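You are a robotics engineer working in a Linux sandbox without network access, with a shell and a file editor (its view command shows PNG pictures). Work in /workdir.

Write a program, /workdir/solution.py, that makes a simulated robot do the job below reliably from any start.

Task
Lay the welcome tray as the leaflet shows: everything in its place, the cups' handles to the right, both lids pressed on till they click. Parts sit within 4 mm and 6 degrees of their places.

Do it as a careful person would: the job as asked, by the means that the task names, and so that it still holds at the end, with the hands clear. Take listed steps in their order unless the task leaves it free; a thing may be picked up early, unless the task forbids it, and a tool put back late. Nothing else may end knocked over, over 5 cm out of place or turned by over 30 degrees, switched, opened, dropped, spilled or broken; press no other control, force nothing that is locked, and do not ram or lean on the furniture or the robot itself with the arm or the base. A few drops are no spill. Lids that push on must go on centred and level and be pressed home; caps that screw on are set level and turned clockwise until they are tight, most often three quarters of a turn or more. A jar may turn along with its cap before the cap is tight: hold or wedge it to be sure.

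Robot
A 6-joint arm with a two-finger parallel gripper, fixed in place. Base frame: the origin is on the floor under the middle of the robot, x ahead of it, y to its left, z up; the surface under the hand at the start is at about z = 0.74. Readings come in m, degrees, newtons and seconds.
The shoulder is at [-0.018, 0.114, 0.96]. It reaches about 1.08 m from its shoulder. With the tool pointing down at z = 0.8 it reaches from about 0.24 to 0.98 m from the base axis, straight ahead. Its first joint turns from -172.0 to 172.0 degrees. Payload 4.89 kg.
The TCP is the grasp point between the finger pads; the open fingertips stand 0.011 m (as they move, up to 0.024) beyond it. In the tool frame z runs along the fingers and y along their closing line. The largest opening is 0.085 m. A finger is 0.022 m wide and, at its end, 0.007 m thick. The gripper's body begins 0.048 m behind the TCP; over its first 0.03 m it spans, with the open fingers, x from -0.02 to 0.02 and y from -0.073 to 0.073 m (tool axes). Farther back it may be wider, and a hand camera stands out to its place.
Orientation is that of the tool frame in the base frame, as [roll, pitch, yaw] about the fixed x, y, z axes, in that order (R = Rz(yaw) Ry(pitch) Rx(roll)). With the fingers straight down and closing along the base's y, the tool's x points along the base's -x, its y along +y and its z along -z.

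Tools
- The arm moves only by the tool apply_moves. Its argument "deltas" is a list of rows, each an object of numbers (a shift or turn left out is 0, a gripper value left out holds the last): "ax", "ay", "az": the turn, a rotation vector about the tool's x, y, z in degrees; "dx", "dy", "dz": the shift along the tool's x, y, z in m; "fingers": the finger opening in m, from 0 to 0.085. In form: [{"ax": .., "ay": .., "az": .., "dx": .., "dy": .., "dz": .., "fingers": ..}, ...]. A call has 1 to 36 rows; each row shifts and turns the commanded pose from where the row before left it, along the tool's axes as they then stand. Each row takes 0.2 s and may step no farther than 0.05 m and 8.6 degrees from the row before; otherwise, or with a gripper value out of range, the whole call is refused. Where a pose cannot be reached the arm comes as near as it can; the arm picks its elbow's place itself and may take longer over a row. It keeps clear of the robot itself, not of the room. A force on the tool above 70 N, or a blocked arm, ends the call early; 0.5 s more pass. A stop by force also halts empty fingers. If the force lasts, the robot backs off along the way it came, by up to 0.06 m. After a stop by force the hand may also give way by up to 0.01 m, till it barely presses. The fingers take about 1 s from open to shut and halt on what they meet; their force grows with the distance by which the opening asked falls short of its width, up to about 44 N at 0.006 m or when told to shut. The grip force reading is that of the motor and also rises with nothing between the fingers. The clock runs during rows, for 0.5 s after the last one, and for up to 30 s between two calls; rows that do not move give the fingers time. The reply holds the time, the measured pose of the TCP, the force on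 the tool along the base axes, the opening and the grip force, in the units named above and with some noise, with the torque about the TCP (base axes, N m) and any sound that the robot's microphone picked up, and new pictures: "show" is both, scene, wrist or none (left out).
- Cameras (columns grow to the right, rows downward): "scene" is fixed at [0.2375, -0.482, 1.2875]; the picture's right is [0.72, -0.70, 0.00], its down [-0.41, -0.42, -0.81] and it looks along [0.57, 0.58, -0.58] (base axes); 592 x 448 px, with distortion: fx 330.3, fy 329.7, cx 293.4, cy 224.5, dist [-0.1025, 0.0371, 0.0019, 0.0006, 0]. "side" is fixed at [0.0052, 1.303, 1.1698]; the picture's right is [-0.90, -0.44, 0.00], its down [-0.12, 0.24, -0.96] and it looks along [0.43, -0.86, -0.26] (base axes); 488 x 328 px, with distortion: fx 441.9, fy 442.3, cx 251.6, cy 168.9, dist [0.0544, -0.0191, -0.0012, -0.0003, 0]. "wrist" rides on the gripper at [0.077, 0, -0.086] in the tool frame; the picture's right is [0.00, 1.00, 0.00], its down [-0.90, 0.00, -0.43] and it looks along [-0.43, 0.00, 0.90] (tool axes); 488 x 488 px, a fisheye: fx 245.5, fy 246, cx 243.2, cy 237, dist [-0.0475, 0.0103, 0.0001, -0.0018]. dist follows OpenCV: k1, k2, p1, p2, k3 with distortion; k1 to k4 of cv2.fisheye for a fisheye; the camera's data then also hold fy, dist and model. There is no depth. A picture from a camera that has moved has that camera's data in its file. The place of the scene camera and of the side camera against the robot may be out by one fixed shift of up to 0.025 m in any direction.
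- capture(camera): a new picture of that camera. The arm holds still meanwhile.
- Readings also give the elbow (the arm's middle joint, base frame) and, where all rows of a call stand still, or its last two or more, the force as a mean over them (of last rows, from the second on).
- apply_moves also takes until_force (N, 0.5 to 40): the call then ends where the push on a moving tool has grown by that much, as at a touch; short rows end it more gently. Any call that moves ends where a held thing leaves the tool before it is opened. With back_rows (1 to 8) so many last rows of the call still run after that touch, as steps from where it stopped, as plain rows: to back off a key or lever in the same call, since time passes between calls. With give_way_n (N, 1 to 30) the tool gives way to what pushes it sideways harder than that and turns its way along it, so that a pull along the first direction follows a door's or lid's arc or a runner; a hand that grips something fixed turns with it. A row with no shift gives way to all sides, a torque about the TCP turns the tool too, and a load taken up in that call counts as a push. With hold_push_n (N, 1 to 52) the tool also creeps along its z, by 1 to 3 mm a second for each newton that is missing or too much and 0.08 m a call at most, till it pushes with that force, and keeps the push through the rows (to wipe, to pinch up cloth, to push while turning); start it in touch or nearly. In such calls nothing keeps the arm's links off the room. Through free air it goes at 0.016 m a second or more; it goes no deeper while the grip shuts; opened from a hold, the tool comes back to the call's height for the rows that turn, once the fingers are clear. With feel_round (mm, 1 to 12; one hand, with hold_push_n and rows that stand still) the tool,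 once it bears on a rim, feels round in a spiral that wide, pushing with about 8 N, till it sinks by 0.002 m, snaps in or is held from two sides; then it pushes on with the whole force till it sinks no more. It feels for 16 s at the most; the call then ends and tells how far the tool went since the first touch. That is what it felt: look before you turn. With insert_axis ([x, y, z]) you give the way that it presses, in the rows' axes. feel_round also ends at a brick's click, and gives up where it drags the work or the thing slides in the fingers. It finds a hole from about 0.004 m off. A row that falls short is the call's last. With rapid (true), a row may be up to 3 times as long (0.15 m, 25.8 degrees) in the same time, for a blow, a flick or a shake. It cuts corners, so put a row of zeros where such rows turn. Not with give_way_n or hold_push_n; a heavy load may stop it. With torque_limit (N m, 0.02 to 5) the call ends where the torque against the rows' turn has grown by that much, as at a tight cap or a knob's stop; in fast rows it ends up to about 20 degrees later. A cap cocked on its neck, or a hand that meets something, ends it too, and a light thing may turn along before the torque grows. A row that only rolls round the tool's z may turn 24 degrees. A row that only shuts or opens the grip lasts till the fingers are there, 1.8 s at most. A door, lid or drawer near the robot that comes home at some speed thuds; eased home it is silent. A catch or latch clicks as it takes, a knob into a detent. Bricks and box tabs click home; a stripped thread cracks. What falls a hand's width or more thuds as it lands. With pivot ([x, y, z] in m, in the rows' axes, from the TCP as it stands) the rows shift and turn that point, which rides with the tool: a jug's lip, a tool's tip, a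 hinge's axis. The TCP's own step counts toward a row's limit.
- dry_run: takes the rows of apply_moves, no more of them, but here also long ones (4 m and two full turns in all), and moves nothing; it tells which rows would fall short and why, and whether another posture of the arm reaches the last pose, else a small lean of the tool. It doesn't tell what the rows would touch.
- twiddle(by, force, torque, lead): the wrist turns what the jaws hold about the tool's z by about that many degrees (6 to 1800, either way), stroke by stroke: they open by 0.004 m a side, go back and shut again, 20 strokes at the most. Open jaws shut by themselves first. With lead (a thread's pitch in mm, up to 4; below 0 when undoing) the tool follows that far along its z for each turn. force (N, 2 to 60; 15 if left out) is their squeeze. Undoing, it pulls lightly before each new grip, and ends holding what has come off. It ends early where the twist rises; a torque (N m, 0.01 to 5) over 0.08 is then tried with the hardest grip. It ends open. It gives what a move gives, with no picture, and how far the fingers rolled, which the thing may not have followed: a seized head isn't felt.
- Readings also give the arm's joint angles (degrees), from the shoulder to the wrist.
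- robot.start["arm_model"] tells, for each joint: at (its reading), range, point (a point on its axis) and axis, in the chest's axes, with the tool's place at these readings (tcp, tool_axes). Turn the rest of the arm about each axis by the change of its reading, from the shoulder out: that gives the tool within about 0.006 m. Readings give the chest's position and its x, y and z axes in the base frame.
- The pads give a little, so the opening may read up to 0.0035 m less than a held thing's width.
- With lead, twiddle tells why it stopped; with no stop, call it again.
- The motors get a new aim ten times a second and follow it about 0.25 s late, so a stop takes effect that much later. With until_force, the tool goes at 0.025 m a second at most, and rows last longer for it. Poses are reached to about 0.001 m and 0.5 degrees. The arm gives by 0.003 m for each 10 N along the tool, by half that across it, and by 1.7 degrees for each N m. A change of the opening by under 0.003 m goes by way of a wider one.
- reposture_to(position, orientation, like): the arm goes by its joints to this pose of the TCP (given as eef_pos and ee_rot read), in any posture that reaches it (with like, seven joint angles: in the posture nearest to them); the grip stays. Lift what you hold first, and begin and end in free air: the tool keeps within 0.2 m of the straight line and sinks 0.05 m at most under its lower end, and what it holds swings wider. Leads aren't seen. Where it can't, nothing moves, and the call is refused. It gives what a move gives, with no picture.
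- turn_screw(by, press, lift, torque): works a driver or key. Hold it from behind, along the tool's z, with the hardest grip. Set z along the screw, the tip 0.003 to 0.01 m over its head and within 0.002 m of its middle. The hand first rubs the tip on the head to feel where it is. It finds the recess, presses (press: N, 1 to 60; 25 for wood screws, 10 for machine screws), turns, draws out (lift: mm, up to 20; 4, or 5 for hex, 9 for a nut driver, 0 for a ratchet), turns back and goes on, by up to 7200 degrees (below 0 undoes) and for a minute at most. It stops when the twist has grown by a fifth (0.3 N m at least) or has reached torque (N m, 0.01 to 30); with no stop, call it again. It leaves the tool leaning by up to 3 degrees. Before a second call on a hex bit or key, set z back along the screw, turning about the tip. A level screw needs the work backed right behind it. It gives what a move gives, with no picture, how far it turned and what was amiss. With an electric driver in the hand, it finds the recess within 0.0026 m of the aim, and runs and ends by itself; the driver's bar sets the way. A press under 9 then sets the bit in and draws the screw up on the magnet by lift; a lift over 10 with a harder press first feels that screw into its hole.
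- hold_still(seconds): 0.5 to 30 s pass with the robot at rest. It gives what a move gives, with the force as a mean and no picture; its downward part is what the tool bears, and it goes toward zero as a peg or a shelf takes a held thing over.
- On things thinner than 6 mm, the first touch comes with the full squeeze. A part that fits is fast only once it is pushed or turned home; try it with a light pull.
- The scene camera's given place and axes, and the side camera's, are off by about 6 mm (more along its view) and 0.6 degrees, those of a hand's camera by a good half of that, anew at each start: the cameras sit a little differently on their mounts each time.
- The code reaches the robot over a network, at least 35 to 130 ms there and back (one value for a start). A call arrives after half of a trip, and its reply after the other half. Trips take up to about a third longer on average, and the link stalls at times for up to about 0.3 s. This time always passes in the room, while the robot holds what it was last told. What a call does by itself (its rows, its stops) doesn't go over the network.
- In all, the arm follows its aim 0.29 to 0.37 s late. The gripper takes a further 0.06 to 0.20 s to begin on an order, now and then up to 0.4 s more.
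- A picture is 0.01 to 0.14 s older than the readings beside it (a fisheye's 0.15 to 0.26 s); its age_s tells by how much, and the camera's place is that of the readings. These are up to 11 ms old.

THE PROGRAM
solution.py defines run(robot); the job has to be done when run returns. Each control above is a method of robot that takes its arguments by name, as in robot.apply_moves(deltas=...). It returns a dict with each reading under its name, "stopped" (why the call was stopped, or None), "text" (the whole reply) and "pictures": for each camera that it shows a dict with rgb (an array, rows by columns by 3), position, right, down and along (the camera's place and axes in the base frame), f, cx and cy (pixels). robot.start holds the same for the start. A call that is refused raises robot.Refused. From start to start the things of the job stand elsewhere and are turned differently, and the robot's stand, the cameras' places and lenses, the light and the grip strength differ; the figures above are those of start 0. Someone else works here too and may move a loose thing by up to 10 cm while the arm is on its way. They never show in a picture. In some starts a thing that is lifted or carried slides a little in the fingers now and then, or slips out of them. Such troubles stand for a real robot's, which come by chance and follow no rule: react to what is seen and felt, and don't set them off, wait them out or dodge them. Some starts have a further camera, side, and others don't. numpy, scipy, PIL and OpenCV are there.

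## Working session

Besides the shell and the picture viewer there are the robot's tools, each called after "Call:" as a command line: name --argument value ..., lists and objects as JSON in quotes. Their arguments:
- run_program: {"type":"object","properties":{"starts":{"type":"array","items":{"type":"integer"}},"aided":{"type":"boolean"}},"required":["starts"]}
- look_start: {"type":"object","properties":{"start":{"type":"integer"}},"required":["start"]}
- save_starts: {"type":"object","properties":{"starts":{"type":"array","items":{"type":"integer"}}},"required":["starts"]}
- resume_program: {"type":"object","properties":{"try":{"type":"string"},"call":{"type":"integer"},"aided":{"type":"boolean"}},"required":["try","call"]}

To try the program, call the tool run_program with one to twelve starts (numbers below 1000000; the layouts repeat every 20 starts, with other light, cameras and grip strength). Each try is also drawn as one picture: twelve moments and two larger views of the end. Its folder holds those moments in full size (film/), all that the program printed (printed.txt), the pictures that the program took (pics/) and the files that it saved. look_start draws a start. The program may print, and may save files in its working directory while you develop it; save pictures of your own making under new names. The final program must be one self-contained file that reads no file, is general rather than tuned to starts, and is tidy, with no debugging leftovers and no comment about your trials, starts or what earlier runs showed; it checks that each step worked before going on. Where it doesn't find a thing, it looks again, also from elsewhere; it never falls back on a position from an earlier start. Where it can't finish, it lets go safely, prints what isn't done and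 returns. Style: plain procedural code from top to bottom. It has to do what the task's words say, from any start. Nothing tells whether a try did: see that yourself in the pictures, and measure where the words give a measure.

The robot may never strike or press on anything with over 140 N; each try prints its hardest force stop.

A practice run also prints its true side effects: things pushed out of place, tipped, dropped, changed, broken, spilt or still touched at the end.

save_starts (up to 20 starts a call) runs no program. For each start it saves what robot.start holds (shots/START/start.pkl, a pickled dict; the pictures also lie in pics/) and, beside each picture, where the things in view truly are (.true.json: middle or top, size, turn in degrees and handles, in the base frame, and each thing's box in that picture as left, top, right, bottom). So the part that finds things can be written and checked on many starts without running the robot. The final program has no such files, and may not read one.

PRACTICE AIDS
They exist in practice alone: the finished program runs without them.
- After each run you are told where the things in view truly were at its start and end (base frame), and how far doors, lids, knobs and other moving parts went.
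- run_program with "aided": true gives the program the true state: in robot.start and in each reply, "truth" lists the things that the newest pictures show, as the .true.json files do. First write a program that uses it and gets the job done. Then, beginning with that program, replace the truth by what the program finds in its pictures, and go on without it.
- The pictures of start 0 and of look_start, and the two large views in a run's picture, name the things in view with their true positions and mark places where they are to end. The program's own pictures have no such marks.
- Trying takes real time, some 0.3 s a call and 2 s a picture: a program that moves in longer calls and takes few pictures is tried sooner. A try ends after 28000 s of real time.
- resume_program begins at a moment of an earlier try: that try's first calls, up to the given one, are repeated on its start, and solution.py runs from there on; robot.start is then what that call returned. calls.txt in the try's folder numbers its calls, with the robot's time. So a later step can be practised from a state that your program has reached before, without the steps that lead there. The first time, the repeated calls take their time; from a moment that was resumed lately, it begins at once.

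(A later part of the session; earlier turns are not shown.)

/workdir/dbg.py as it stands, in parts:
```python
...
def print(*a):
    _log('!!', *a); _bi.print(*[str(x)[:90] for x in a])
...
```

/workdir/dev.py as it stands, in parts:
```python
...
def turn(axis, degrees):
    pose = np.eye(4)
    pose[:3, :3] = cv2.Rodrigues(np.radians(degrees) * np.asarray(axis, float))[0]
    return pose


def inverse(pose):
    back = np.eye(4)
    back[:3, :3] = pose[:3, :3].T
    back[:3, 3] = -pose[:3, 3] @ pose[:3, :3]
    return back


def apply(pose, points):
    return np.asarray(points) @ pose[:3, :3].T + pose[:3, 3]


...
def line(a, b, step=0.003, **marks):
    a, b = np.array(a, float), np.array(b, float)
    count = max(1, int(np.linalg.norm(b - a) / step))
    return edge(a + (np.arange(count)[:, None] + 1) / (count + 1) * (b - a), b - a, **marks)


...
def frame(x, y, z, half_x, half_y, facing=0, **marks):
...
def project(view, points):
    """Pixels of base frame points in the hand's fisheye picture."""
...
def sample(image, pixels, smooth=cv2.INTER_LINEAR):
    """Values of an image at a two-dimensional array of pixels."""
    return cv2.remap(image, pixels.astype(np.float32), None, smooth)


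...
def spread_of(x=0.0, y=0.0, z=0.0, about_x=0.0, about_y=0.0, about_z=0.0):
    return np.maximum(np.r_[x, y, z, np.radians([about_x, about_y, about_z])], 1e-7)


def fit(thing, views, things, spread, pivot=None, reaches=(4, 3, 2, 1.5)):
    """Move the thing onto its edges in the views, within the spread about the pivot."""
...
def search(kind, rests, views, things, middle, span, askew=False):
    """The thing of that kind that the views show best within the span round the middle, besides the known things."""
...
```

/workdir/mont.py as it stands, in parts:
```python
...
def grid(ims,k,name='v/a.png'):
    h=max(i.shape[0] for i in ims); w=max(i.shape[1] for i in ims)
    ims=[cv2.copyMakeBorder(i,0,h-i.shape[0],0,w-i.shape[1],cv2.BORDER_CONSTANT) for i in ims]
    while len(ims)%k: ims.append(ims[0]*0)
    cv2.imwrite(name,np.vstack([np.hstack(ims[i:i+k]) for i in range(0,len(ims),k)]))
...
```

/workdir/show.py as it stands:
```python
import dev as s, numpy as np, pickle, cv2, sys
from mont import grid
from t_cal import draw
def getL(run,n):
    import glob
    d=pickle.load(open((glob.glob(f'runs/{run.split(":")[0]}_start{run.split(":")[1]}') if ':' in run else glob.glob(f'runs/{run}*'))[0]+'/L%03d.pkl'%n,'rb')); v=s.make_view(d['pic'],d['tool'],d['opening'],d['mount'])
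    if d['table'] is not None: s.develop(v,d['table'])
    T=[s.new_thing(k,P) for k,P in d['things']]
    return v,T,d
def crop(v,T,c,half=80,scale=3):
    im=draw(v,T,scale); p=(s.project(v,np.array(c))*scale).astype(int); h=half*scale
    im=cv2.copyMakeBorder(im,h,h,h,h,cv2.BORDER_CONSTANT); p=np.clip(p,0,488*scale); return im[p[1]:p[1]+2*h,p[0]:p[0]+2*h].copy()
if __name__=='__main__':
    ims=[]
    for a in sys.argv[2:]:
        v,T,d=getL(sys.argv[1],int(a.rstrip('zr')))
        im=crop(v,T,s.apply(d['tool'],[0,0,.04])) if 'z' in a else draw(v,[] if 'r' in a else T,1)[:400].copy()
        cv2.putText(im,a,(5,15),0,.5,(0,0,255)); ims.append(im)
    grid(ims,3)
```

View /workdir/v/a.png

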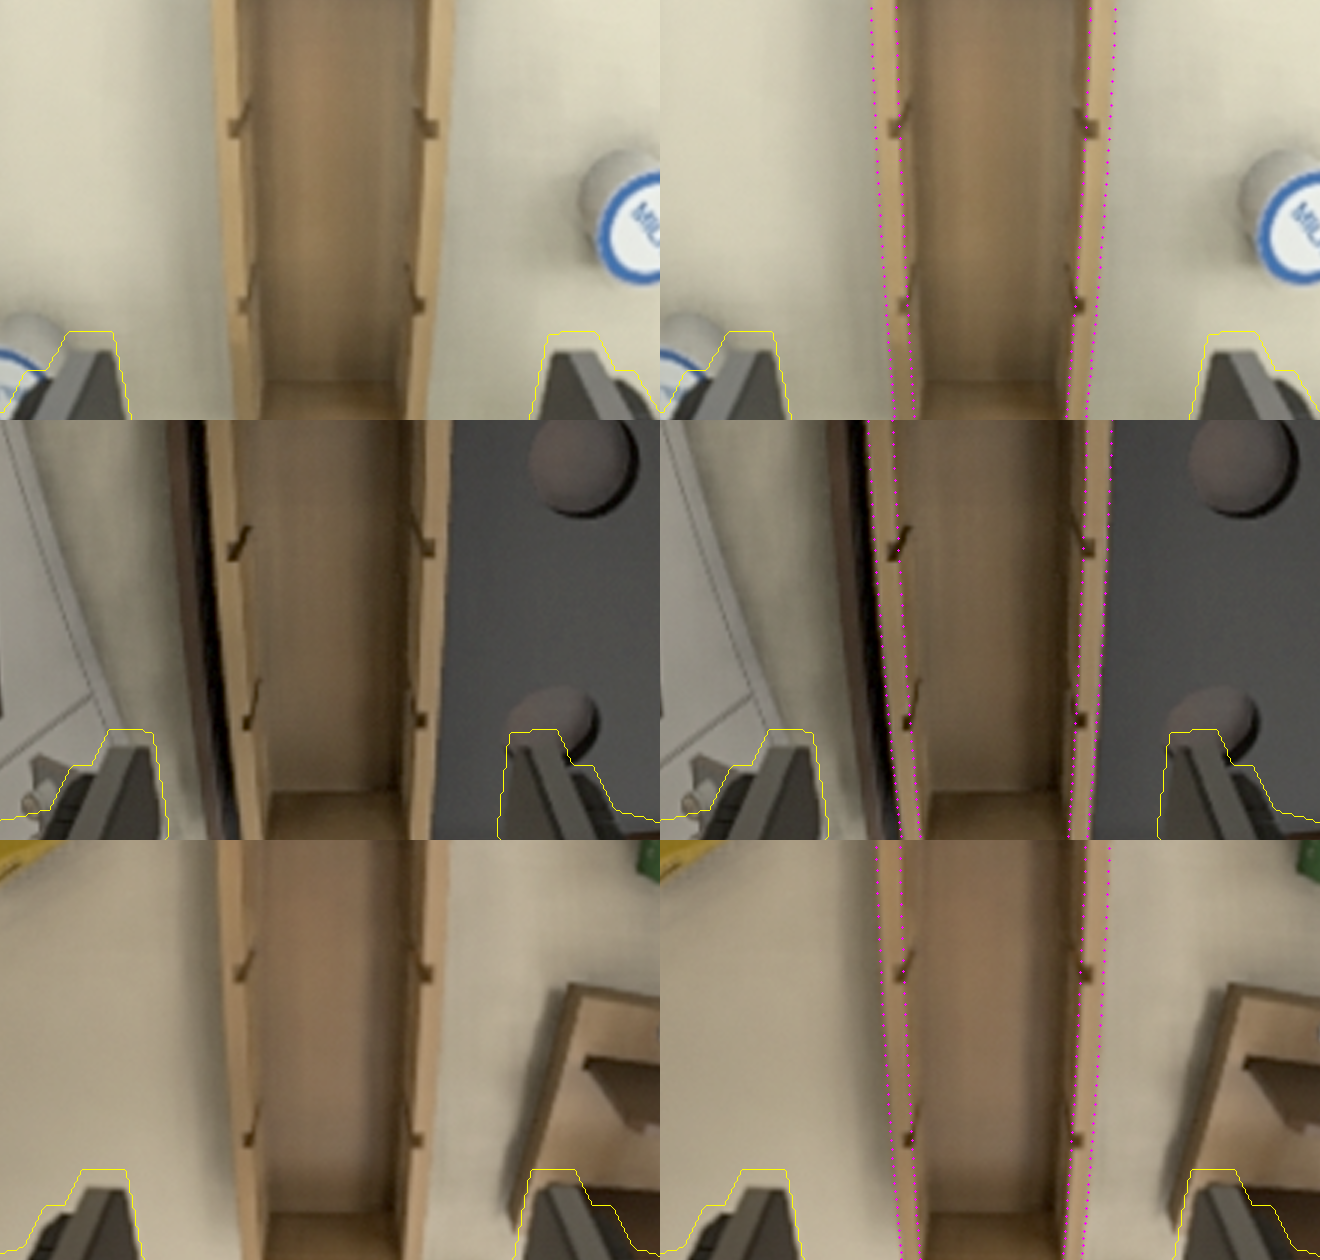

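```bash
cd /workdir; grep -v "tray 0\.\|no room" runs/014_start14/log.txt | cut -c1-190 | awk '/STEP divider/{p=1} p' | head -120
```

```text
STEP divider #53 t128
  plan cost 0.0 lean 0 rolls 37 14 at [0.0, 0.0, 61.9] open 0.020 from [518.5, 511.1, 744.0]
  L16 locate  divider 0.79 [0.6, -0.3, -0.0] [-0.0, -0.0, -0.7] at [518.7, 511.7, 744.0]
    #61 t142 [0.5191, 0.512, 0.8049] F [0.5, 0.4, -0.7] op 0.004 16.7 |  
!! divider: it slipped out of the fingers
STEP divider #64 t150
  L19 FOUND True divider [5.3, -0.9, -95.1] [-0.0, 0.0, -2.3] [518.7, 515.8, 740.0]
  plan cost 0.1 lean 0 rolls 40 14 at [0.0, 0.0, 61.9] open 0.020 from [518.7, 515.8, 740.0]
  L20 locate  divider 0.59 [-0.0, 4.0, -0.0] [0.0, 0.0, 2.1] at [514.7, 515.9, 740.0]
    #78 t183 [0.515, 0.5135, 0.802] F [-0.2, -6.8, 0.7] op 0.0044 16.5 |  
  L22 in hand 0.41>0.56 SLID [0.5, -9.5, 0.0] [-3.1, -0.2, -0.9]
    #87 t198 [0.6804, 0.2438, 0.8411] F [0.0, -0.5, 1.0] op 0.0038 16.7 | touch 
  home False off seat [0.4, 0.2, 26.7]
  L23 in hand 0.57>0.57 
    #93 t205 [0.6801, 0.2429, 0.841] F [0.6, -0.4, 0.4] op 0.0038 16.2 | touch 
  home False off seat [0.2, -0.6, 26.6]
    FEEL [0.6784, 0.2417, 0.838] chest axes: [[1.0, 0.0, 0.0002], [0.0, 1.0, 0.0001], [-0.0002, -0.0001, 1.0]]
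  home False off seat [-1.5, -1.8, 23.6]
  L24 in hand 0.56>0.56 
    #100 t230 [0.6809, 0.2455, 0.8375] F [0.3, -0.1, 0.0] op 0.0038 16.2 | touch 
  home False off seat [1.3, 0.9, 23.1]
    #101 t244 [0.6851, 0.2442, 0.8309] F [0.5, -0.8, 1.4] op 0.0038 16.4 | stopped in row 30: it sank and bears again, or is held from two sides; the commanded pose is now the measured one 
    FEEL [0.6851, 0.2442, 0.8309] stopped in row 30: it sank and bears again, or is held from two sides; the commanded pose is now the measured one
  home False off seat [5.5, -0.4, 16.5]
  L25 in hand 0.54>0.59 SLID [0.1, 1.9, -0.1] [2.7, 0.1, 0.1]
    #107 t252 [0.6784, 0.2419, 0.8343] F [1.6, 0.3, 0.0] op 0.0038 16.4 | touch 
  home False off seat [-0.0, -1.2, 20.1]
    FEEL [0.6746, 0.2463, 0.8306] chest axes: [[1.0, 0.0, 0.0001], [0.0, 1.0, 0.0001], [-0.0001, -0.0001, 1.0]]
  home False off seat [-3.8, 3.2, 16.4]
!! divider: it did not go in
  L26 in hand 0.57>0.57 
    #115 t282 [0.5073, 0.5137, 0.8227] F [0.1, 0.0, -0.1] op 0.0038 15.9 | touch 
  home False off seat [-0.7, 0.3, 20.5]
  L27 in hand 0.58>0.68 SLID [-0.2, 11.1, -0.1] [14.5, 0.5, 0.4]
    #121 t290 [0.5033, 0.5131, 0.811] F [0.4, 0.7, 0.8] op 0.0038 16.4 | touch 
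  home False off seat [-0.1, -0.2, 9.6]
    FEEL [0.507, 0.5113, 0.8072] chest axes: [[1.0, 0.0, 0.0001], [0.0, 1.0, 0.0001], [-0.0001, -0.0001, 1.0]]
  home True off seat [3.6, -2.0, 5.8]
STEP divider #126 t313
  plan cost 0.1 lean 0 rolls 41 14 at [0.0, 0.0, 61.9] open 0.020 from [514.7, 515.4, 740.0]
  L29 locate  divider 0.75 [-7.2, -6.7, -0.0] [-0.0, 0.0, 6.2] at [521.0, 507.8, 740.0]
!! divider: something has shifted
  L30 locate (by) divider 0.62 [4.8, 9.7, 0.0] [0.0, 0.0, -0.7] at [511.1, 512.1, 740.0]
STEP divider #133 t324
  plan cost 0.0 lean 0 rolls 35 14 at [0.0, 0.0, 61.9] open 0.020 from [511.1, 512.1, 740.0]
  L31 locate  divider 0.69 [-4.1, -6.0, -0.0] [0.0, 0.0, 2.2] at [517.2, 508.2, 740.0]
!! divider: something has shifted
  L32 locate (by) divider 0.63 [3.9, 3.4, 0.0] [0.0, -0.0, -3.5] at [513.5, 511.8, 740.0]
STEP divider #140 t333
  plan cost 0.0 lean 0 rolls 36 14 at [0.0, 0.0, 61.9] open 0.020 from [513.5, 511.8, 740.0]
  L33 locate  divider 0.72 [-3.6, -4.9, -0.0] [0.0, 0.0, 3.3] at [518.5, 508.3, 740.0]
!! divider: something has shifted
STEP divider #148 t344
  plan cost 0.0 lean 0 rolls 33 14 at [0.0, 0.0, 61.9] open 0.020 from [518.5, 508.3, 740.0]
  L35 locate  divider 0.66 [0.3, 2.2, 0.0] [0.0, 0.0, -0.0] at [516.3, 508.5, 740.0]
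    #155 t356 [0.5159, 0.5102, 0.8025] F [0.0, 5.4, -0.4] op 0.0042 16.5 |  
  L37 in hand 0.41>0.51 SLID [-0.2, -3.7, -1.4] [-5.9, 0.2, 1.3]
    #164 t372 [0.6882, 0.2508, 0.8278] F [1.0, -0.1, -0.9] op 0.0039 16.5 | touch 
  home True off seat [0.2, 1.2, 11.8]
  L38 locate  divider 0.59 [-3.1, 1.9, -0.0] [-0.0, -0.0, -2.5] at [683.0, 244.0, 752.0]
  inspect False [2.8, -2.0, -0.0] [0.0, -0.0, 177.6]
STEP divider #169 t378
  plan cost 0.1 lean 0 rolls 40 10 at [0.0, 0.0, 61.9] open 0.020 from [518.5, 559.1, 744.0]
  L39 locate  divider 0.71 [0.5, -0.4, -0.0] [0.0, -0.0, -0.9] at [518.9, 559.7, 744.0]
    #176 t390 [0.5193, 0.5601, 0.8054] F [-0.9, -2.8, -0.2] op 0.0044 16.5 |  
  L41 in hand 0.62>0.71 SLID [-0.0, -2.3, -1.9] [-2.7, 0.1, -1.1]
    #185 t406 [0.6838, 0.1979, 0.8429] F [0.6, 0.6, 0.4] op 0.0044 16.3 | touch 
  home False off seat [1.2, 0.1, 27.5]
  L42 in hand 0.71>0.71 
    #191 t414 [0.6831, 0.1973, 0.8427] F [0.6, 0.0, -0.2] op 0.0044 16.5 | touch 
  home False off seat [-0.1, -0.2, 27.3]
    #192 t419 [0.683, 0.196, 0.8364] F [0.7, 0.9, 1.5] op 0.0044 15.9 | stopped in row 25: it sank and bears again, or is held from two sides; the commanded pose is now the measured one 
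    FEEL [0.683, 0.196, 0.8364] stopped in row 25: it sank and bears again, or is held from two sides; the commanded pose is now the measured one
  home False off seat [-0.2, -1.5, 21.0]
  L43 in hand 0.75>0.75 
    #198 t427 [0.6816, 0.1971, 0.838] F [-0.4, -0.8, -0.5] op 0.0044 16.2 | touch 
  home False off seat [-0.9, 0.0, 22.6]
    #199 t432 [0.6842, 0.1974, 0.8315] F [0.4, -0.3, 0.8] op 0.0044 16.0 | stopped in row 25: it sank and bears again, or is held from two sides; the commanded pose is now the measured one 
    FEEL [0.6842, 0.1974, 0.8315] stopped in row 25: it sank and bears again, or is held from two sides; the commanded pose is now the measured one
  home False off seat [1.7, 0.3, 16.1]
  L44 in hand 0.69>0.69 
    #205 t440 [0.6828, 0.1967, 0.8338] F [1.0, 0.3, 0.0] op 0.0044 16.3 | touch 
  home False off seat [0.2, -0.6, 18.4]
    #206 t446 [0.6879, 0.1968, 0.8252] F [1.6, 0.5, 2.6] op 0.0044 16.6 | stopped in row 28: it sank and bears again, or is held from two sides; the commanded pose is now the measured one 
    FEEL [0.6879, 0.1968, 0.8252] stopped in row 28: it sank and bears again, or is held from two sides; the commanded pose is now the measured one
  home True off seat [5.3, -0.5, 9.8]
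  L45 locate  divider 0.55 [-3.7, 2.4, -0.0] [-0.0, -0.0, -3.1] at [678.8, 193.3, 752.0]
  inspect False [3.3, -2.3, -0.0] [0.0, -0.0, 176.9]
STEP divider #211 t452
  plan cost 0.0 lean 0 rolls 13 10 at [0.0, 0.0, 61.9] open 0.020 from [678.8, 193.3, 752.0]
  L46 locate  divider 0.48 [-1.5, 3.9, 0.0] [-0.0, -0.0, -9.3] at [674.8, 192.3, 752.0]
  L46 locate (by) divider 0.69 [8.7, 2.6, 0.0] [0.0, 0.0, 5.5] at [681.5, 253.0, 752.0]
!! divider: something has shifted
  L47 locate (by) divider 0.65 [-10.9, 0.5, 0.0] [-0.0, -0.0, -2.1] at [680.7, 242.1, 752.0]
  L47 locate (by) divider 0.30 [-0.0, 0.0, -0.0] [0.0, 0.0, 0.0] at [674.8, 192.3, 752.0]
  L49 FOUND True divider [-69.9, -67.4, -1.5] [-6.8, -14.7, -76.7] [719.4, 106.1, 750.5]
STEP divider #224 t468
  plan cost 1.8 lean 15 rolls 0 -80 at [-3.0, 0.0, 63.8] open 0.066 from [719.4, 106.1, 750.5]
  L50 locate  divider 0.00 [0.0, -0.0, 0.0] [0.0, 0.0, 0.0] at [719.4, 106.1, 750.5]
!! divider: something has been moved
STEP divider #229 t488
  L52 FOUND True divider [-52.0, 112.5, 13.2] [-3.8, 79.6, -0.9] [672.4, 221.3, 757.0]
STEP divider #239 t512
STEP divider #242 t517
STEP red pack #245 t521
  plan cost 0.2 lean 0 rolls 21 -74 at [0.0, 0.0, 64.3] open 0.058 from [715.6, 527.1, 740.0]
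  L56 locate  red pack 0.91 [0.3, 0.2, 0.0] [-0.0, 0.0, 0.4] at [715.9, 527.4, 740.0]
    #252 t534 [0.7165, 0.5273, 0.8044] F [0.4, 0.5, -0.2] op 0.0418 8.2 |  
  L58 in hand 0.85>0.85 
    #260 t550 [0.6858, 0.2717, 0.8161] F [0.4, -0.2, 0.6] op 0.0418 7.5 | touch 
  home True off seat [-1.2, -0.2, -0.3]
  L59 locate  red pack 0.71 [-0.9, 1.1, 0.0] [0.0, -0.0, 0.1] at [685.6, 271.0, 752.0]
  L59 locate (by) divider 0.37 [0.0, 0.0, 0.0] [0.0, 0.0, 0.0] at [680.7, 242.1, 752.0]
  L59 locate (by) divider 0.75 [-1.0, -1.4, -2.2] [1.5, 0.0, -0.7] at [669.9, 220.0, 757.0]
  inspect True [0.9, -1.3, 0.0] [0.0, -0.0, 0.1]
STEP green pack #263 t554
  plan cost 0.2 lean 0 rolls -17 -78 at [0.0, 0.0, 64.3] open 0.058 from [603.8, 585.7, 740.0]
  L60 locate  green pack 0.93 [0.4, 0.2, 0.0] [-0.0, -0.0, -0.0] at [603.9, 586.2, 740.0]
    #271 t568 [0.6045, 0.5863, 0.8045] F [-1.0, -0.1, 0.5] op 0.0416 7.3 |  
  L62 in hand 0.77>0.77 
```

```bash
cd /workdir; export OMP_NUM_THREADS=1 OPENBLAS_NUM_THREADS=1; python3 show.py 014:14 16 17 18 19 20 21 22 23 24; sed -n '/STEP divider #53/,/STEP divider #64/p' runs/014_start14/log.txt; sed -n 61,66p runs/014_start14/calls.txt | cut -c1-300
```

```text
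STEP divider #53 t128
  plan cost 0.0 lean 0 rolls 37 14 at [0.0, 0.0, 61.9] open 0.020 from [518.5, 511.1, 744.0]
  L16 locate  divider 0.79 [0.6, -0.3, -0.0] [-0.0, -0.0, -0.7] at [518.7, 511.7, 744.0]
    #61 t142 [0.5191, 0.512, 0.8049] F [0.5, 0.4, -0.7] op 0.004 16.7 |  
!! divider: it slipped out of the fingers
STEP divider #64 t150
61 142.5 s apply_moves
62 143.7 s apply_moves
63 147.1 s apply_moves
64 148.6 s apply_moves
65 149.6 s apply_moves
66 150.6 s apply_moves
```

View /workdir/v/a.png

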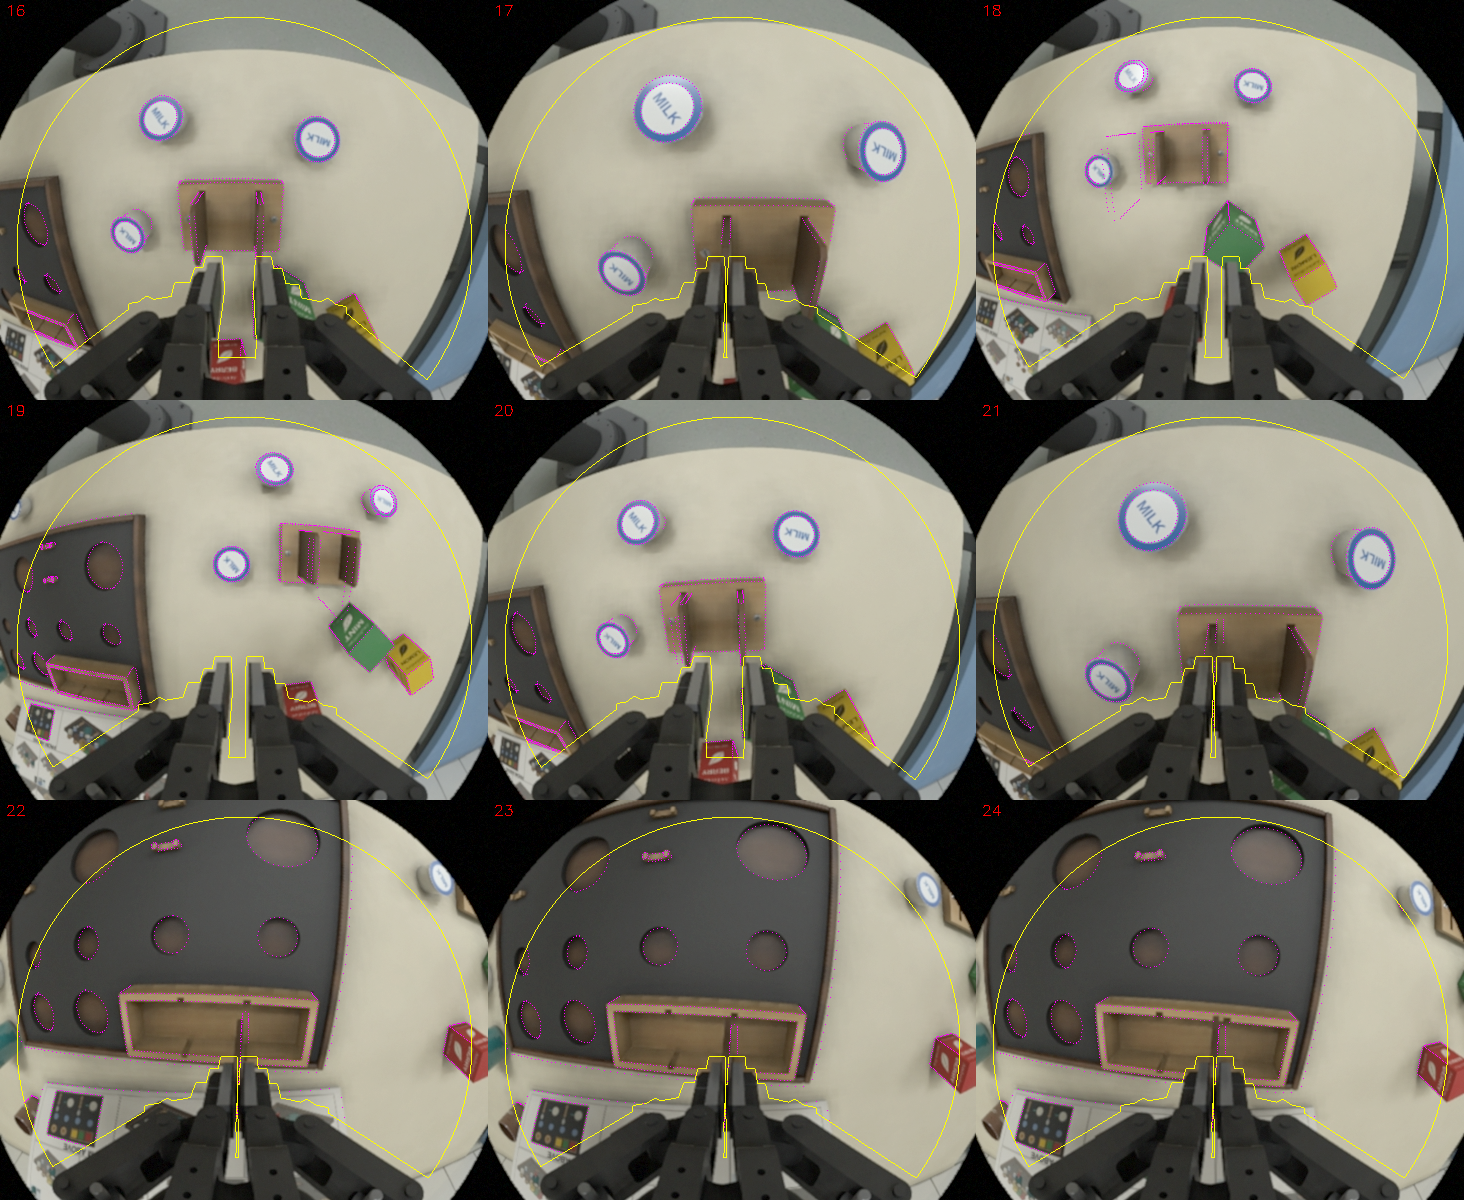

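```bash
cd /workdir; export OMP_NUM_THREADS=1 OPENBLAS_NUM_THREADS=1; grep -v "tray 0\." runs/014_start14/log.txt | cut -c1-190 | awk '/STEP spoon/{p=1} p' | head -50; echo; grep -v "tray 0\." runs/014_start15/log.txt | cut -c1-190 | awk '/STEP coffee/{p=1} p' | head -40;  sed -n '/STEP sugar/,/STEP lid/p' runs/014_start10/log.txt | cut -c1-190
```

```text
STEP spoon #543 t1052
  plan cost 1.9 lean 8 rolls -47 12 at [-0.0, -28.6, 23.8] open 0.028 from [482.2, -198.0, 750.0]
  L113 locate  spoon 0.86 [-0.4, -0.1, 0.0] [-0.0, -0.0, -0.0] at [482.1, -197.6, 750.0]
    #550 t1067 [0.4527, -0.1971, 0.7728] F [-0.7, -0.1, -0.1] op 0.0122 16.3 |  
!! spoon: it slipped out of the fingers
STEP spoon #553 t1074
  L116 FOUND True spoon [39.5, -7.3, -71.6] [-1.8, 90.0, 1.7] [476.1, -236.7, 768.0]
!! spoon: there is no room to take hold of it
STEP spoon #563 t1103
!! spoon: there is no room to take hold of it
STEP spoon #566 t1107
!! spoon: there is no room to take hold of it
STEP spoon #569 t1111
!! spoon: there is no room to take hold of it
STEP spoon #572 t1114
!! spoon: there is no room to take hold of it
STEP spoon #575 t1118
  plan cost 2.7 lean 0 rolls -48 -13 at [0.0, -26.0, 24.0] open 0.028 from [482.2, -242.0, 750.0]
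  L122 locate  spoon 0.78 [-0.2, -0.0, 0.0] [0.0, -0.0, -0.0] at [482.2, -241.8, 750.0]
  L122 locate (by) spoon 0.53 [-0.0, -11.5, -1.6] [1.8, -0.0, 0.0] at [464.6, -235.6, 768.0]
!! spoon: something has shifted
  L123 locate (by) spoon 0.64 [0.0, 13.1, 0.2] [0.0, 0.0, -0.0] at [477.6, -235.7, 768.0]
STEP spoon #583 t1130
!! spoon: there is no room to take hold of it
STEP spoon #588 t1142
!! spoon: there is no room to take hold of it
STEP spoon #591 t1153
!! spoon: there is no room to take hold of it
STEP spoon #594 t1163
!! spoon: there is no room to take hold of it
STEP spoon #597 t1173
!! spoon: there is no room to take hold of it
CHECK #600 t1183
STEP divider #602 t1187
!! divider: there is no room to take hold of it
STEP divider #606 t1197
!! divider: there is no room to take hold of it
STEP divider #609 t1206
!! divider: there is no room to take hold of it
STEP divider #612 t1216
!! divider: there is no room to take hold of it
STEP divider #615 t1225
!! divider: there is no room to take hold of it
STEP divider #618 t1234
!! divider: there is no room to take hold of it
STEP divider #621 t1242
!! divider: there is no room to take hold of it
STEP divider #625 t1247
!! divider: there is no room to take hold of it
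STEP divider #628 t1252

STEP coffee canister #113 t221
  plan cost 0.0 lean 0 rolls 6 6 at [0.0, 0.0, 49.1] open 0.064 from [632.3, -286.0, 740.0]
  L30 locate  coffee canister 0.73 [-0.0, 0.2, 0.0] [0.0, -0.0, -0.0] at [632.2, -285.8, 740.0]
    #121 t238 [0.632, -0.2858, 0.7892] F [-0.8, 0.3, 0.0] op 0.0479 30.9 |  
  L32 in hand 0.71>0.71 
    #130 t256 [0.4872, 0.2205, 0.7971] F [-0.7, 0.6, 0.8] op 0.0479 29.8 | touch 
  home True off seat [0.0, 0.3, -0.1]
  L33 locate  coffee canister 0.79 [0.2, 0.4, 0.0] [-0.0, -0.0, 0.0] at [487.3, 221.1, 748.0]
  inspect True [0.6, 0.3, 0.0] [-0.0, 0.0, 0.0]
STEP sugar canister #134 t261
  plan cost 0.0 lean 0 rolls -7 -0 at [0.0, 0.0, 49.1] open 0.064 from [675.9, -109.1, 740.0]
  L34 locate  sugar canister 0.88 [0.3, -0.1, 0.0] [-0.0, -0.0, -0.0] at [676.1, -109.2, 740.0]
    #142 t277 [0.6763, -0.1081, 0.7884] F [-0.1, -0.2, -0.2] op 0.0479 29.9 |  
  L36 in hand 0.72>0.72 
    #151 t294 [0.5019, 0.304, 0.7965] F [0.3, -0.8, -0.3] op 0.0479 30.5 | touch 
  home True off seat [0.5, 0.2, 0.1]
  L37 locate  sugar canister 0.74 [0.0, -0.2, 0.0] [-0.0, -0.0, 0.0] at [501.9, 304.1, 748.0]
  inspect True [0.1, -0.5, 0.0] [0.0, -0.0, 0.1]
STEP lid #156 t300
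  plan cost 1.4 lean 0 rolls -7 6 at [0.0, 0.0, 40.1] open 0.032 from [435.9, -115.7, 740.0]
  L38 locate  lid 0.81 [0.4, 0.1, 0.0] [-0.0, 0.0, 0.0] at [436.3, -115.6, 740.0]
    #164 t318 [0.436, -0.1164, 0.7808] F [-0.4, 0.0, 0.2] op 0.0159 19.5 |  
  L40 in hand 0.79>0.79 
    #173 t333 [0.4882, 0.2213, 0.8428] F [-0.6, -0.6, 0.9] op 0.0159 19.5 | touch 
    #174 t335 [0.4883, 0.2214, 0.8388] F [-0.7, 1.0, 1.7] op 0.0159 20.3 | touch heard: snap 
  home True off seat [1.0, 0.5, -2.0]
  L41 locate  lid 0.88 [1.6, -0.2, 0.0] [-0.0, -0.0, 0.0] at [488.7, 221.9, 800.0]
  inspect True [0.8, -1.3, 0.0] [0.0, 0.0, 0.2]
STEP lid #179 t340
  plan cost 1.4 lean 0 rolls -3 -0 at [0.0, 0.0, 40.1] open 0.032 from [516.6, -135.1, 740.0]
  L42 locate  lid 0.79 [0.4, 0.3, 0.0] [-0.0, 0.0, 0.0] at [517.1, -134.8, 740.0]
    #187 t357 [0.5172, -0.1348, 0.7796] F [-0.7, 0.0, -0.2] op 0.0157 21.5 |  
  L44 in hand 0.75>0.75 
    #196 t374 [0.5024, 0.3033, 0.8418] F [-0.9, -0.5, 1.7] op 0.0157 21.6 | touch 
    #197 t376 [0.5028, 0.3034, 0.8389] F [0.0, -0.3, 1.5] op 0.0157 21.4 | touch heard: snap 
  home True off seat [0.7, -0.6, -0.7]
  L45 locate  lid 0.85 [0.6, -0.8, 0.0] [-0.0, -0.0, 0.0] at [503.1, 304.1, 800.0]
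  inspect True [0.3, -1.0, 0.0] [-0.0, 0.0, -0.0]
STEP milk #201 t380
  plan cost 0.3 lean 0 rolls -0 -4 at [0.0, 0.0, 35.9] open 0.053 from [434.0, 557.0, 740.0]
STEP sugar canister #185 t353
  plan cost 0.0 lean 0 rolls 6 5 at [0.0, 0.0, 49.1] open 0.064 from [487.2, -362.0, 740.0]
  L42 locate  sugar canister 0.85 [0.4, -0.0, 0.0] [-0.0, -0.0, -0.0] at [487.5, -362.0, 740.0]
    #193 t370 [0.4883, -0.3617, 0.7891] F [-0.6, -0.8, 0.0] op 0.048 23.0 |  
!! sugar canister: it slipped out of the fingers
STEP sugar canister #197 t377
  L45 FOUND True sugar canister [-37.0, -35.5, -66.9] [105.6, 35.9, -105.5] [464.2, -379.2, 764.0]
  plan cost 7.0 lean 42 rolls 54 -10 at [-5.3, 0.0, 46.8] open 0.064 from [464.2, -379.2, 764.0]
  L46 locate  sugar canister 0.87 [0.0, 0.2, 0.7] [0.2, 0.0, -0.0] at [463.8, -379.7, 764.0]
    #212 t416 [0.4285, -0.4098, 0.7698] F [0.5, -0.6, 0.2] op 0.0479 23.4 |  
  L48 tray 0.54 [-0.7, 0.3, 0.0] [0.0, 0.0, 0.0]
  L48 in hand 0.65>0.69 SLID [0.1, 0.1, -0.3] [0.1, -0.1, -0.1]
    #221 t434 [0.7089, 0.0155, 0.7953] F [0.8, -1.0, -0.4] op 0.0477 22.7 | touch 
  home True off seat [0.1, 0.4, 0.4]
  L49 tray 0.66 [0.2, 0.1, 0.0] [-0.0, -0.0, 0.0]
  L49 locate  sugar canister 0.73 [-0.0, 0.4, 0.0] [-0.0, -0.0, 0.0] at [714.6, 15.9, 748.0]
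  inspect True [-0.5, -0.2, 0.0] [0.0, -0.0, -0.0]
STEP lid #226 t439
```

```bash
cd /workdir; export OMP_NUM_THREADS=1 OPENBLAS_NUM_THREADS=1; cat > t24.py <<'E'
from show import *
# usage: run x,y,z half n n n ...   ('r' suffix = raw)
ims=[]
c=[float(x) for x in sys.argv[2].split(',')]; half=int(sys.argv[3]); sc=max(1,round(230/half))
for a in sys.argv[4:]:
    v,T,d=getL(sys.argv[1],int(a.rstrip('r')))
    im=crop(v,[] if 'r' in a else T,c,half,sc); cv2.putText(im,a,(5,15),0,.5,(0,0,255)); ims.append(im)
grid(ims,3)
E
python3 t24.py 014:14 0.47,-0.21,0.755 75 113 114 115r 116r 117 122; tail -42 runs/014_start15/log.txt | grep -v "tray 0" | cut -c1-170 | head -24
```

```text
  home False off seat [0.6, -0.6, 8.8]
  L124 in hand 0.70>0.73 SLID [-0.5, 1.3, 1.6] [1.3, 0.4, 0.1]
    #626 t1170 [0.4716, 0.2162, 0.8487] F [0.5, 0.1, -0.3] op 0.0156 21.6 | touch 
  home False off seat [0.7, -0.4, 10.3]
    FEEL [0.4708, 0.2184, 0.848] chest axes: [[1.0, 0.0, 0.0001], [0.0, 1.0, 0.0001], [-0.0001, -0.0001, 1.0]]
  home False off seat [-0.1, 1.8, 9.6]
  L125 in hand 0.69>0.69 
    #633 t1194 [0.4716, 0.2169, 0.8483] F [0.5, -0.7, 0.1] op 0.016 21.9 | touch 
  home False off seat [0.6, 0.1, 9.9]
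    FEEL [0.4706, 0.2122, 0.849] chest axes: [[1.0, 0.0, 0.0], [0.0, 1.0, 0.0], [0.0, 0.0, 1.0]]
  home False off seat [-0.4, -4.6, 10.6]
  L126 in hand 0.67>0.67 
    #640 t1217 [0.4711, 0.2173, 0.8482] F [1.7, -0.1, 0.0] op 0.016 21.4 | touch 
  home False off seat [1.3, 0.3, 9.8]
    FEEL [0.4733, 0.211, 0.8484] chest axes: [[1.0, 0.0, 0.0001], [0.0, 1.0, 0.0], [-0.0001, 0.0, 1.0]]
  home False off seat [3.5, -6.0, 10.0]
!! lid: it did not go in
  L127 in hand 0.69>0.69 
    #650 t1244 [0.4864, 0.2232, 0.8477] F [0.0, -0.7, 1.3] op 0.016 21.9 | touch 
  home False off seat [0.1, -0.1, 9.3]
  L128 in hand 0.71>0.71 
    #656 t1251 [0.4859, 0.223, 0.8478] F [-1.0, 0.0, 0.8] op 0.016 21.9 | touch 
  home False off seat [-0.4, -0.3, 9.4]
    FEEL [0.4876, 0.2234, 0.848] chest axes: [[1.0, 0.0, 0.0002], [0.0, 1.0, 0.0001], [-0.0002, -0.0001, 1.0]]
```

View /workdir/v/a.png

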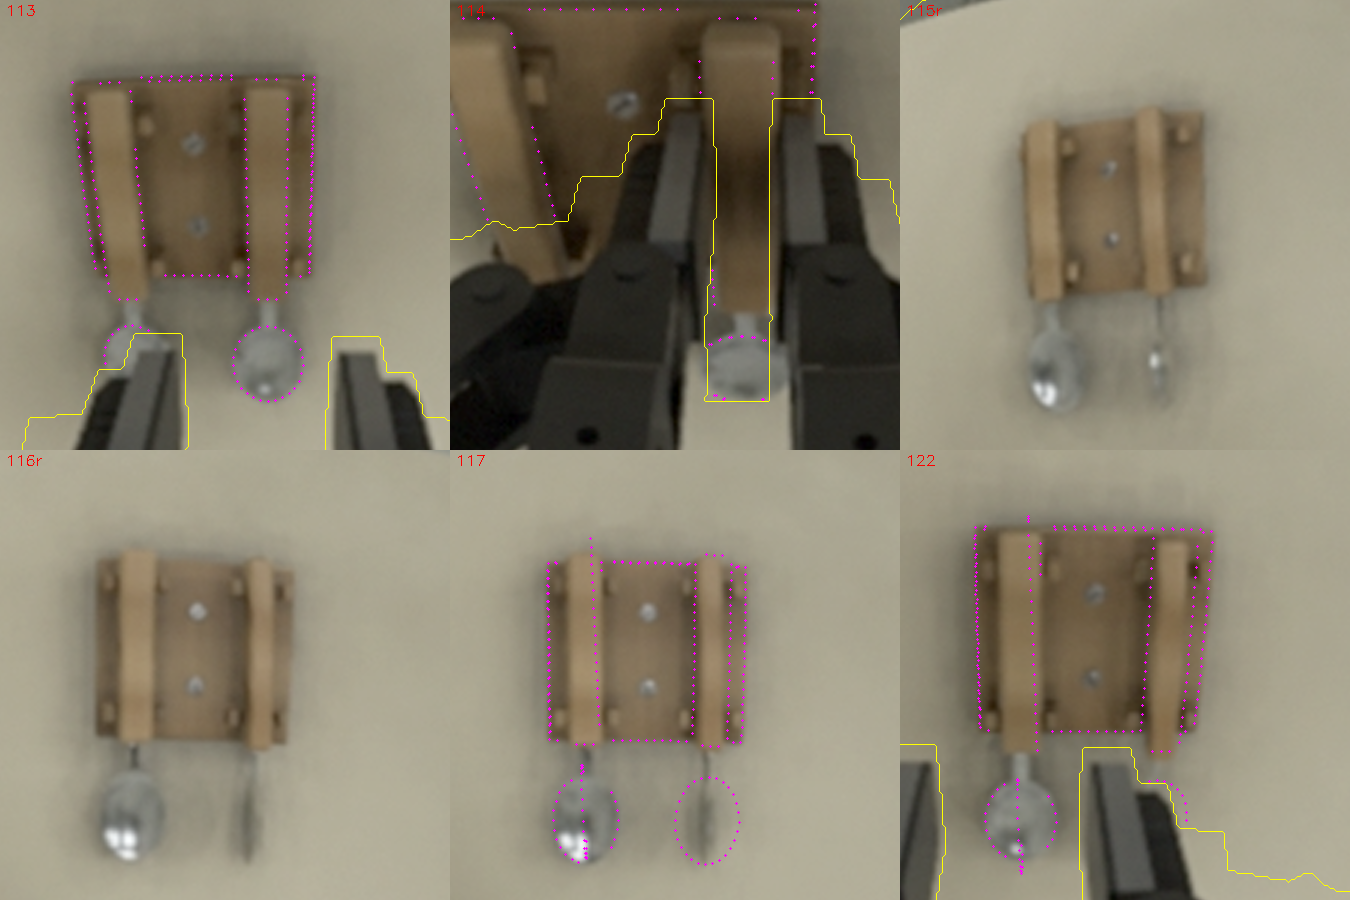

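```bash
cd /workdir; cat > stats.py <<'E'
import sys,re,glob,collections,numpy as np
run=sys.argv[1]; skip=sys.argv[2:]
first=collections.defaultdict(list); insp=collections.defaultdict(list); slid=[]; loc=collections.defaultdict(list); tray=[]
for f in sorted(glob.glob(f'runs/{run}_start*/log.txt')):
    st=f.split('start')[1].split('/')[0]
    if st in skip: continue
    kind=None;n=0
    for l in open(f):
        if l.startswith('STEP'): kind=l[5:l.index('#')].split()[-1]; n=0; nl=0
        nums=lambda l:[float(x) for x in re.findall(r'-?\d+\.\d+',l[l.index('['):])]
        if l.startswith('  home'):
            if n==0: first[kind].append((st,'True' in l,nums(l)))
            n+=1
        if l.startswith('  inspect'): insp[kind].append((st,'True' in l,nums(l)))
        if 'SLID' in l: slid.append((st,kind,l.strip()))
        if ' locate  ' in l: loc[kind].append(float(re.search(r' (\d\.\d\d) ',l).group(1)))
        if ' tray ' in l: tray.append(float(re.search(r' (\d\.\d\d) ',l).group(1)))
for k in first:
    a=np.array([x[2] for x in first[k] if x[1]]); i=np.array([x[2] for x in insp[k] if x[1]])
    print(k,'first ok %d/%d'%(len(a),len(first[k])),'z',a[:,2].min(),a[:,2].max(),'xy max',np.abs(a[:,:2]).max(),'| insp %d/%d'%(len(i),len(insp[k])),'max',np.abs(i).max(0)[[0,1,5]],'| locate min %.2f med %.2f'%(min(loc[k]),np.median(loc[k])))
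    print('    blocked',[(x[0],x[2]) for x in first[k] if not x[1]][:12])
print('tray',np.percentile(tray,[0,1,5,50]))
for s in slid[:40]: print(*s)
E
python3 stats.py 014 11 14 15; grep -c . runs/014_start*/log.txt; grep END runs/014_start*/log.txt
```

```text
runs/014_start10/log.txt:220
runs/014_start11/log.txt:557
runs/014_start12/log.txt:205
runs/014_start13/log.txt:213
runs/014_start14/log.txt:428
runs/014_start15/log.txt:375
runs/014_start16/log.txt:209
runs/014_start5/log.txt:335
runs/014_start8/log.txt:239
runs/014_start9/log.txt:205
runs/014_start10/log.txt:END calls 442 looks 90 cpu 123
runs/014_start11/log.txt:END calls 961 looks 182 cpu 168
runs/014_start12/log.txt:END calls 406 looks 84 cpu 105
runs/014_start13/log.txt:END calls 426 looks 86 cpu 105
runs/014_start14/log.txt:END calls 771 looks 179 cpu 412
runs/014_start15/log.txt:END calls 677 looks 130 cpu 143
runs/014_start16/log.txt:END calls 414 looks 85 cpu 104
runs/014_start5/log.txt:END calls 607 looks 120 cpu 137
runs/014_start8/log.txt:END calls 468 looks 95 cpu 115
runs/014_start9/log.txt:END calls 415 looks 84 cpu 118Traceback (most recent call last):
  File "/workdir/stats.py", line 17, in <module>
    if ' tray ' in l: tray.append(float(re.search(r' (\d\.\d\d) ',l).group(1)))
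                                        ^^^^^^^^^^^^^^^^^^^^^^^^^^^^^^^^^^
AttributeError: 'NoneType' object has no attribute 'group'
```

```bash
cd /workdir; sed -i "s/if ' tray ' in l:/if ' tray 0' in l:/" stats.py; python3 stats.py 014 11 14 15
```

```text
rack first ok 10/11 z -0.3 3.0 xy max 1.4 | insp 7/11 max [1.3 0.9 0.7] | locate min 0.59 med 0.68
    blocked [('5', [0.2, 0.1, 8.6])]
divider first ok 8/16 z -1.3 4.4 xy max 0.8 | insp 14/16 max [1.9 1.9 1. ] | locate min 0.59 med 0.68
    blocked [('10', [-0.9, -0.5, 30.4]), ('10', [0.7, -0.6, 30.9]), ('13', [-0.4, 0.1, 32.0]), ('16', [-0.3, 0.7, 31.6]), ('5', [0.0, -0.2, 37.5]), ('5', [-0.9, 0.3, 30.3]), ('5', [0.8, 0.1, 32.0]), ('8', [0.5, -0.4, 32.0])]
pack first ok 21/21 z -0.3 0.5 xy max 1.7 | insp 21/21 max [1.8 1.8 0.8] | locate min 0.68 med 0.89
    blocked []
canister first ok 14/14 z -0.2 0.6 xy max 0.7 | insp 14/14 max [0.8 0.7 0.3] | locate min 0.66 med 0.80
    blocked []
lid first ok 14/14 z -2.5 -0.7 xy max 1.1 | insp 14/14 max [1.4 1.2 0.1] | locate min 0.78 med 0.84
    blocked []
milk first ok 28/28 z -0.8 0.4 xy max 1.2 | insp 28/28 max [0.9 0.9 0.3] | locate min 0.85 med 0.92
    blocked []
cup first ok 14/14 z -0.3 0.3 xy max 1.1 | insp 14/14 max [1.  1.2 2.1] | locate min 0.55 med 0.71
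    blocked []
spoon first ok 13/15 z -0.2 1.8 xy max 1.0 | insp 14/15 max [1.  2.5 0.6] | locate min 0.82 med 0.88
    blocked [('13', [0.4, 0.6, 5.1]), ('5', [0.3, -0.4, 5.3])]
tray [0.54   0.6288 0.67   0.78  ]
10 divider L23 in hand 0.68>0.73 SLID [-0.1, -0.1, -0.7] [0.0, -0.0, 0.4]
10 canister L48 in hand 0.65>0.69 SLID [0.1, 0.1, -0.3] [0.1, -0.1, -0.1]
10 cup L80 in hand 0.53>0.66 SLID [-1.7, -0.2, -3.7] [-0.1, 2.1, 0.3]
12 spoon L78 in hand 0.60>0.64 SLID [0.5, 0.8, 0.5] [-1.0, 0.1, -0.7]
16 divider L18 in hand 0.72>0.76 SLID [0.1, -0.2, -0.7] [-0.9, -0.1, 0.7]
5 rack L25 in hand 0.47>0.55 SLID [-1.8, -0.6, -4.7] [-0.3, 2.9, -0.1]
5 spoon L74 in hand 0.65>0.70 SLID [0.2, 1.8, -0.0] [-0.5, 0.0, -0.3]
5 divider L93 in hand 0.72>0.79 SLID [0.3, -1.0, -0.0] [-3.4, -0.2, -1.1]
5 divider L94 in hand 0.73>0.78 SLID [0.1, -4.2, -0.4] [-5.5, -0.1, 0.0]
5 divider L106 in hand 0.75>0.78 SLID [0.0, -0.8, -1.6] [-0.6, 0.0, 0.7]
8 rack L18 in hand 0.54>0.60 SLID [0.0, 0.8, -0.3] [0.0, -0.1, -1.0]
8 spoon L89 in hand 0.64>0.70 SLID [-0.3, -2.2, 1.5] [3.0, -0.0, 0.4]
9 spoon L78 in hand 0.65>0.70 SLID [-0.1, 0.1, 1.2] [1.7, -0.0, 0.2]
```

```bash
cd /workdir; export OMP_NUM_THREADS=1 OPENBLAS_NUM_THREADS=1; cat > t25.py <<'E'
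from show import *
import copy
def rect(v,P,z,x0,x1,y0,y1,res=8000):
    xs=np.arange(x0,x1,1/res); ys=np.arange(y1,y0,-1/res)
    pts=np.stack(np.meshgrid(xs,ys,[z]),-1)[:,:,0]
    px=s.project(v,s.apply(P,pts)); return s.sample(v['rgb'],px,cv2.INTER_CUBIC), s.sample(v['free'],px)
if __name__=='__main__':
  ims=[]
  for group in ([(st,12) for st in (5,8,9,10,11,12,13,14,15,16)],[(st,15) for st in (8,9,10,11,12,13,14,16)],[(st,18) for st in (9,10,12,13,16)]):
    acc=0;w=0
    for st,n in group:
        v,T,d=getL('014:%d'%st,n); r=[t for t in T if t['kind']=='rack'][0]
        r['shape']=dict(r['shape'],edges=s.frame(0,0,.036,.079,.029))
        s.fit(r,[v],T,s.spread_of(.002,.002,about_z=1),reaches=(2,1.5,1.5))
        P=r['pose']; e=s.apply(s.inverse(P),v['eye'])
        if (e[0]<0 and n<18) or (n==18 and e[1]>0): P=P@s.turn(s.Z,180)
        im,f=rect(v,P,.036,-.085,.085,-.033,.033); im=im/np.median(im[:,:,1][200:300,300:900])*110
        acc=acc+im*f[...,None]; w=w+f[...,None]
    im=np.clip(acc/(w+1e-6),0,255).astype(np.uint8)[...,::-1].copy()
    for x in np.arange(-80,81,5): cv2.line(im,(int((x+85)*8),0),(int((x+85)*8),8 if x%25 else 20),(0,0,255))
    for y in np.arange(-30,31,1): cv2.line(im,(680,int((33-y)*8)),(684 if y%5 else 695,int((33-y)*8)),(0,0,255))
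    ims.append(im)
  cv2.imwrite('v/a.png',np.vstack(ims))
E
python3 t25.py
```

```text
(no output)
```

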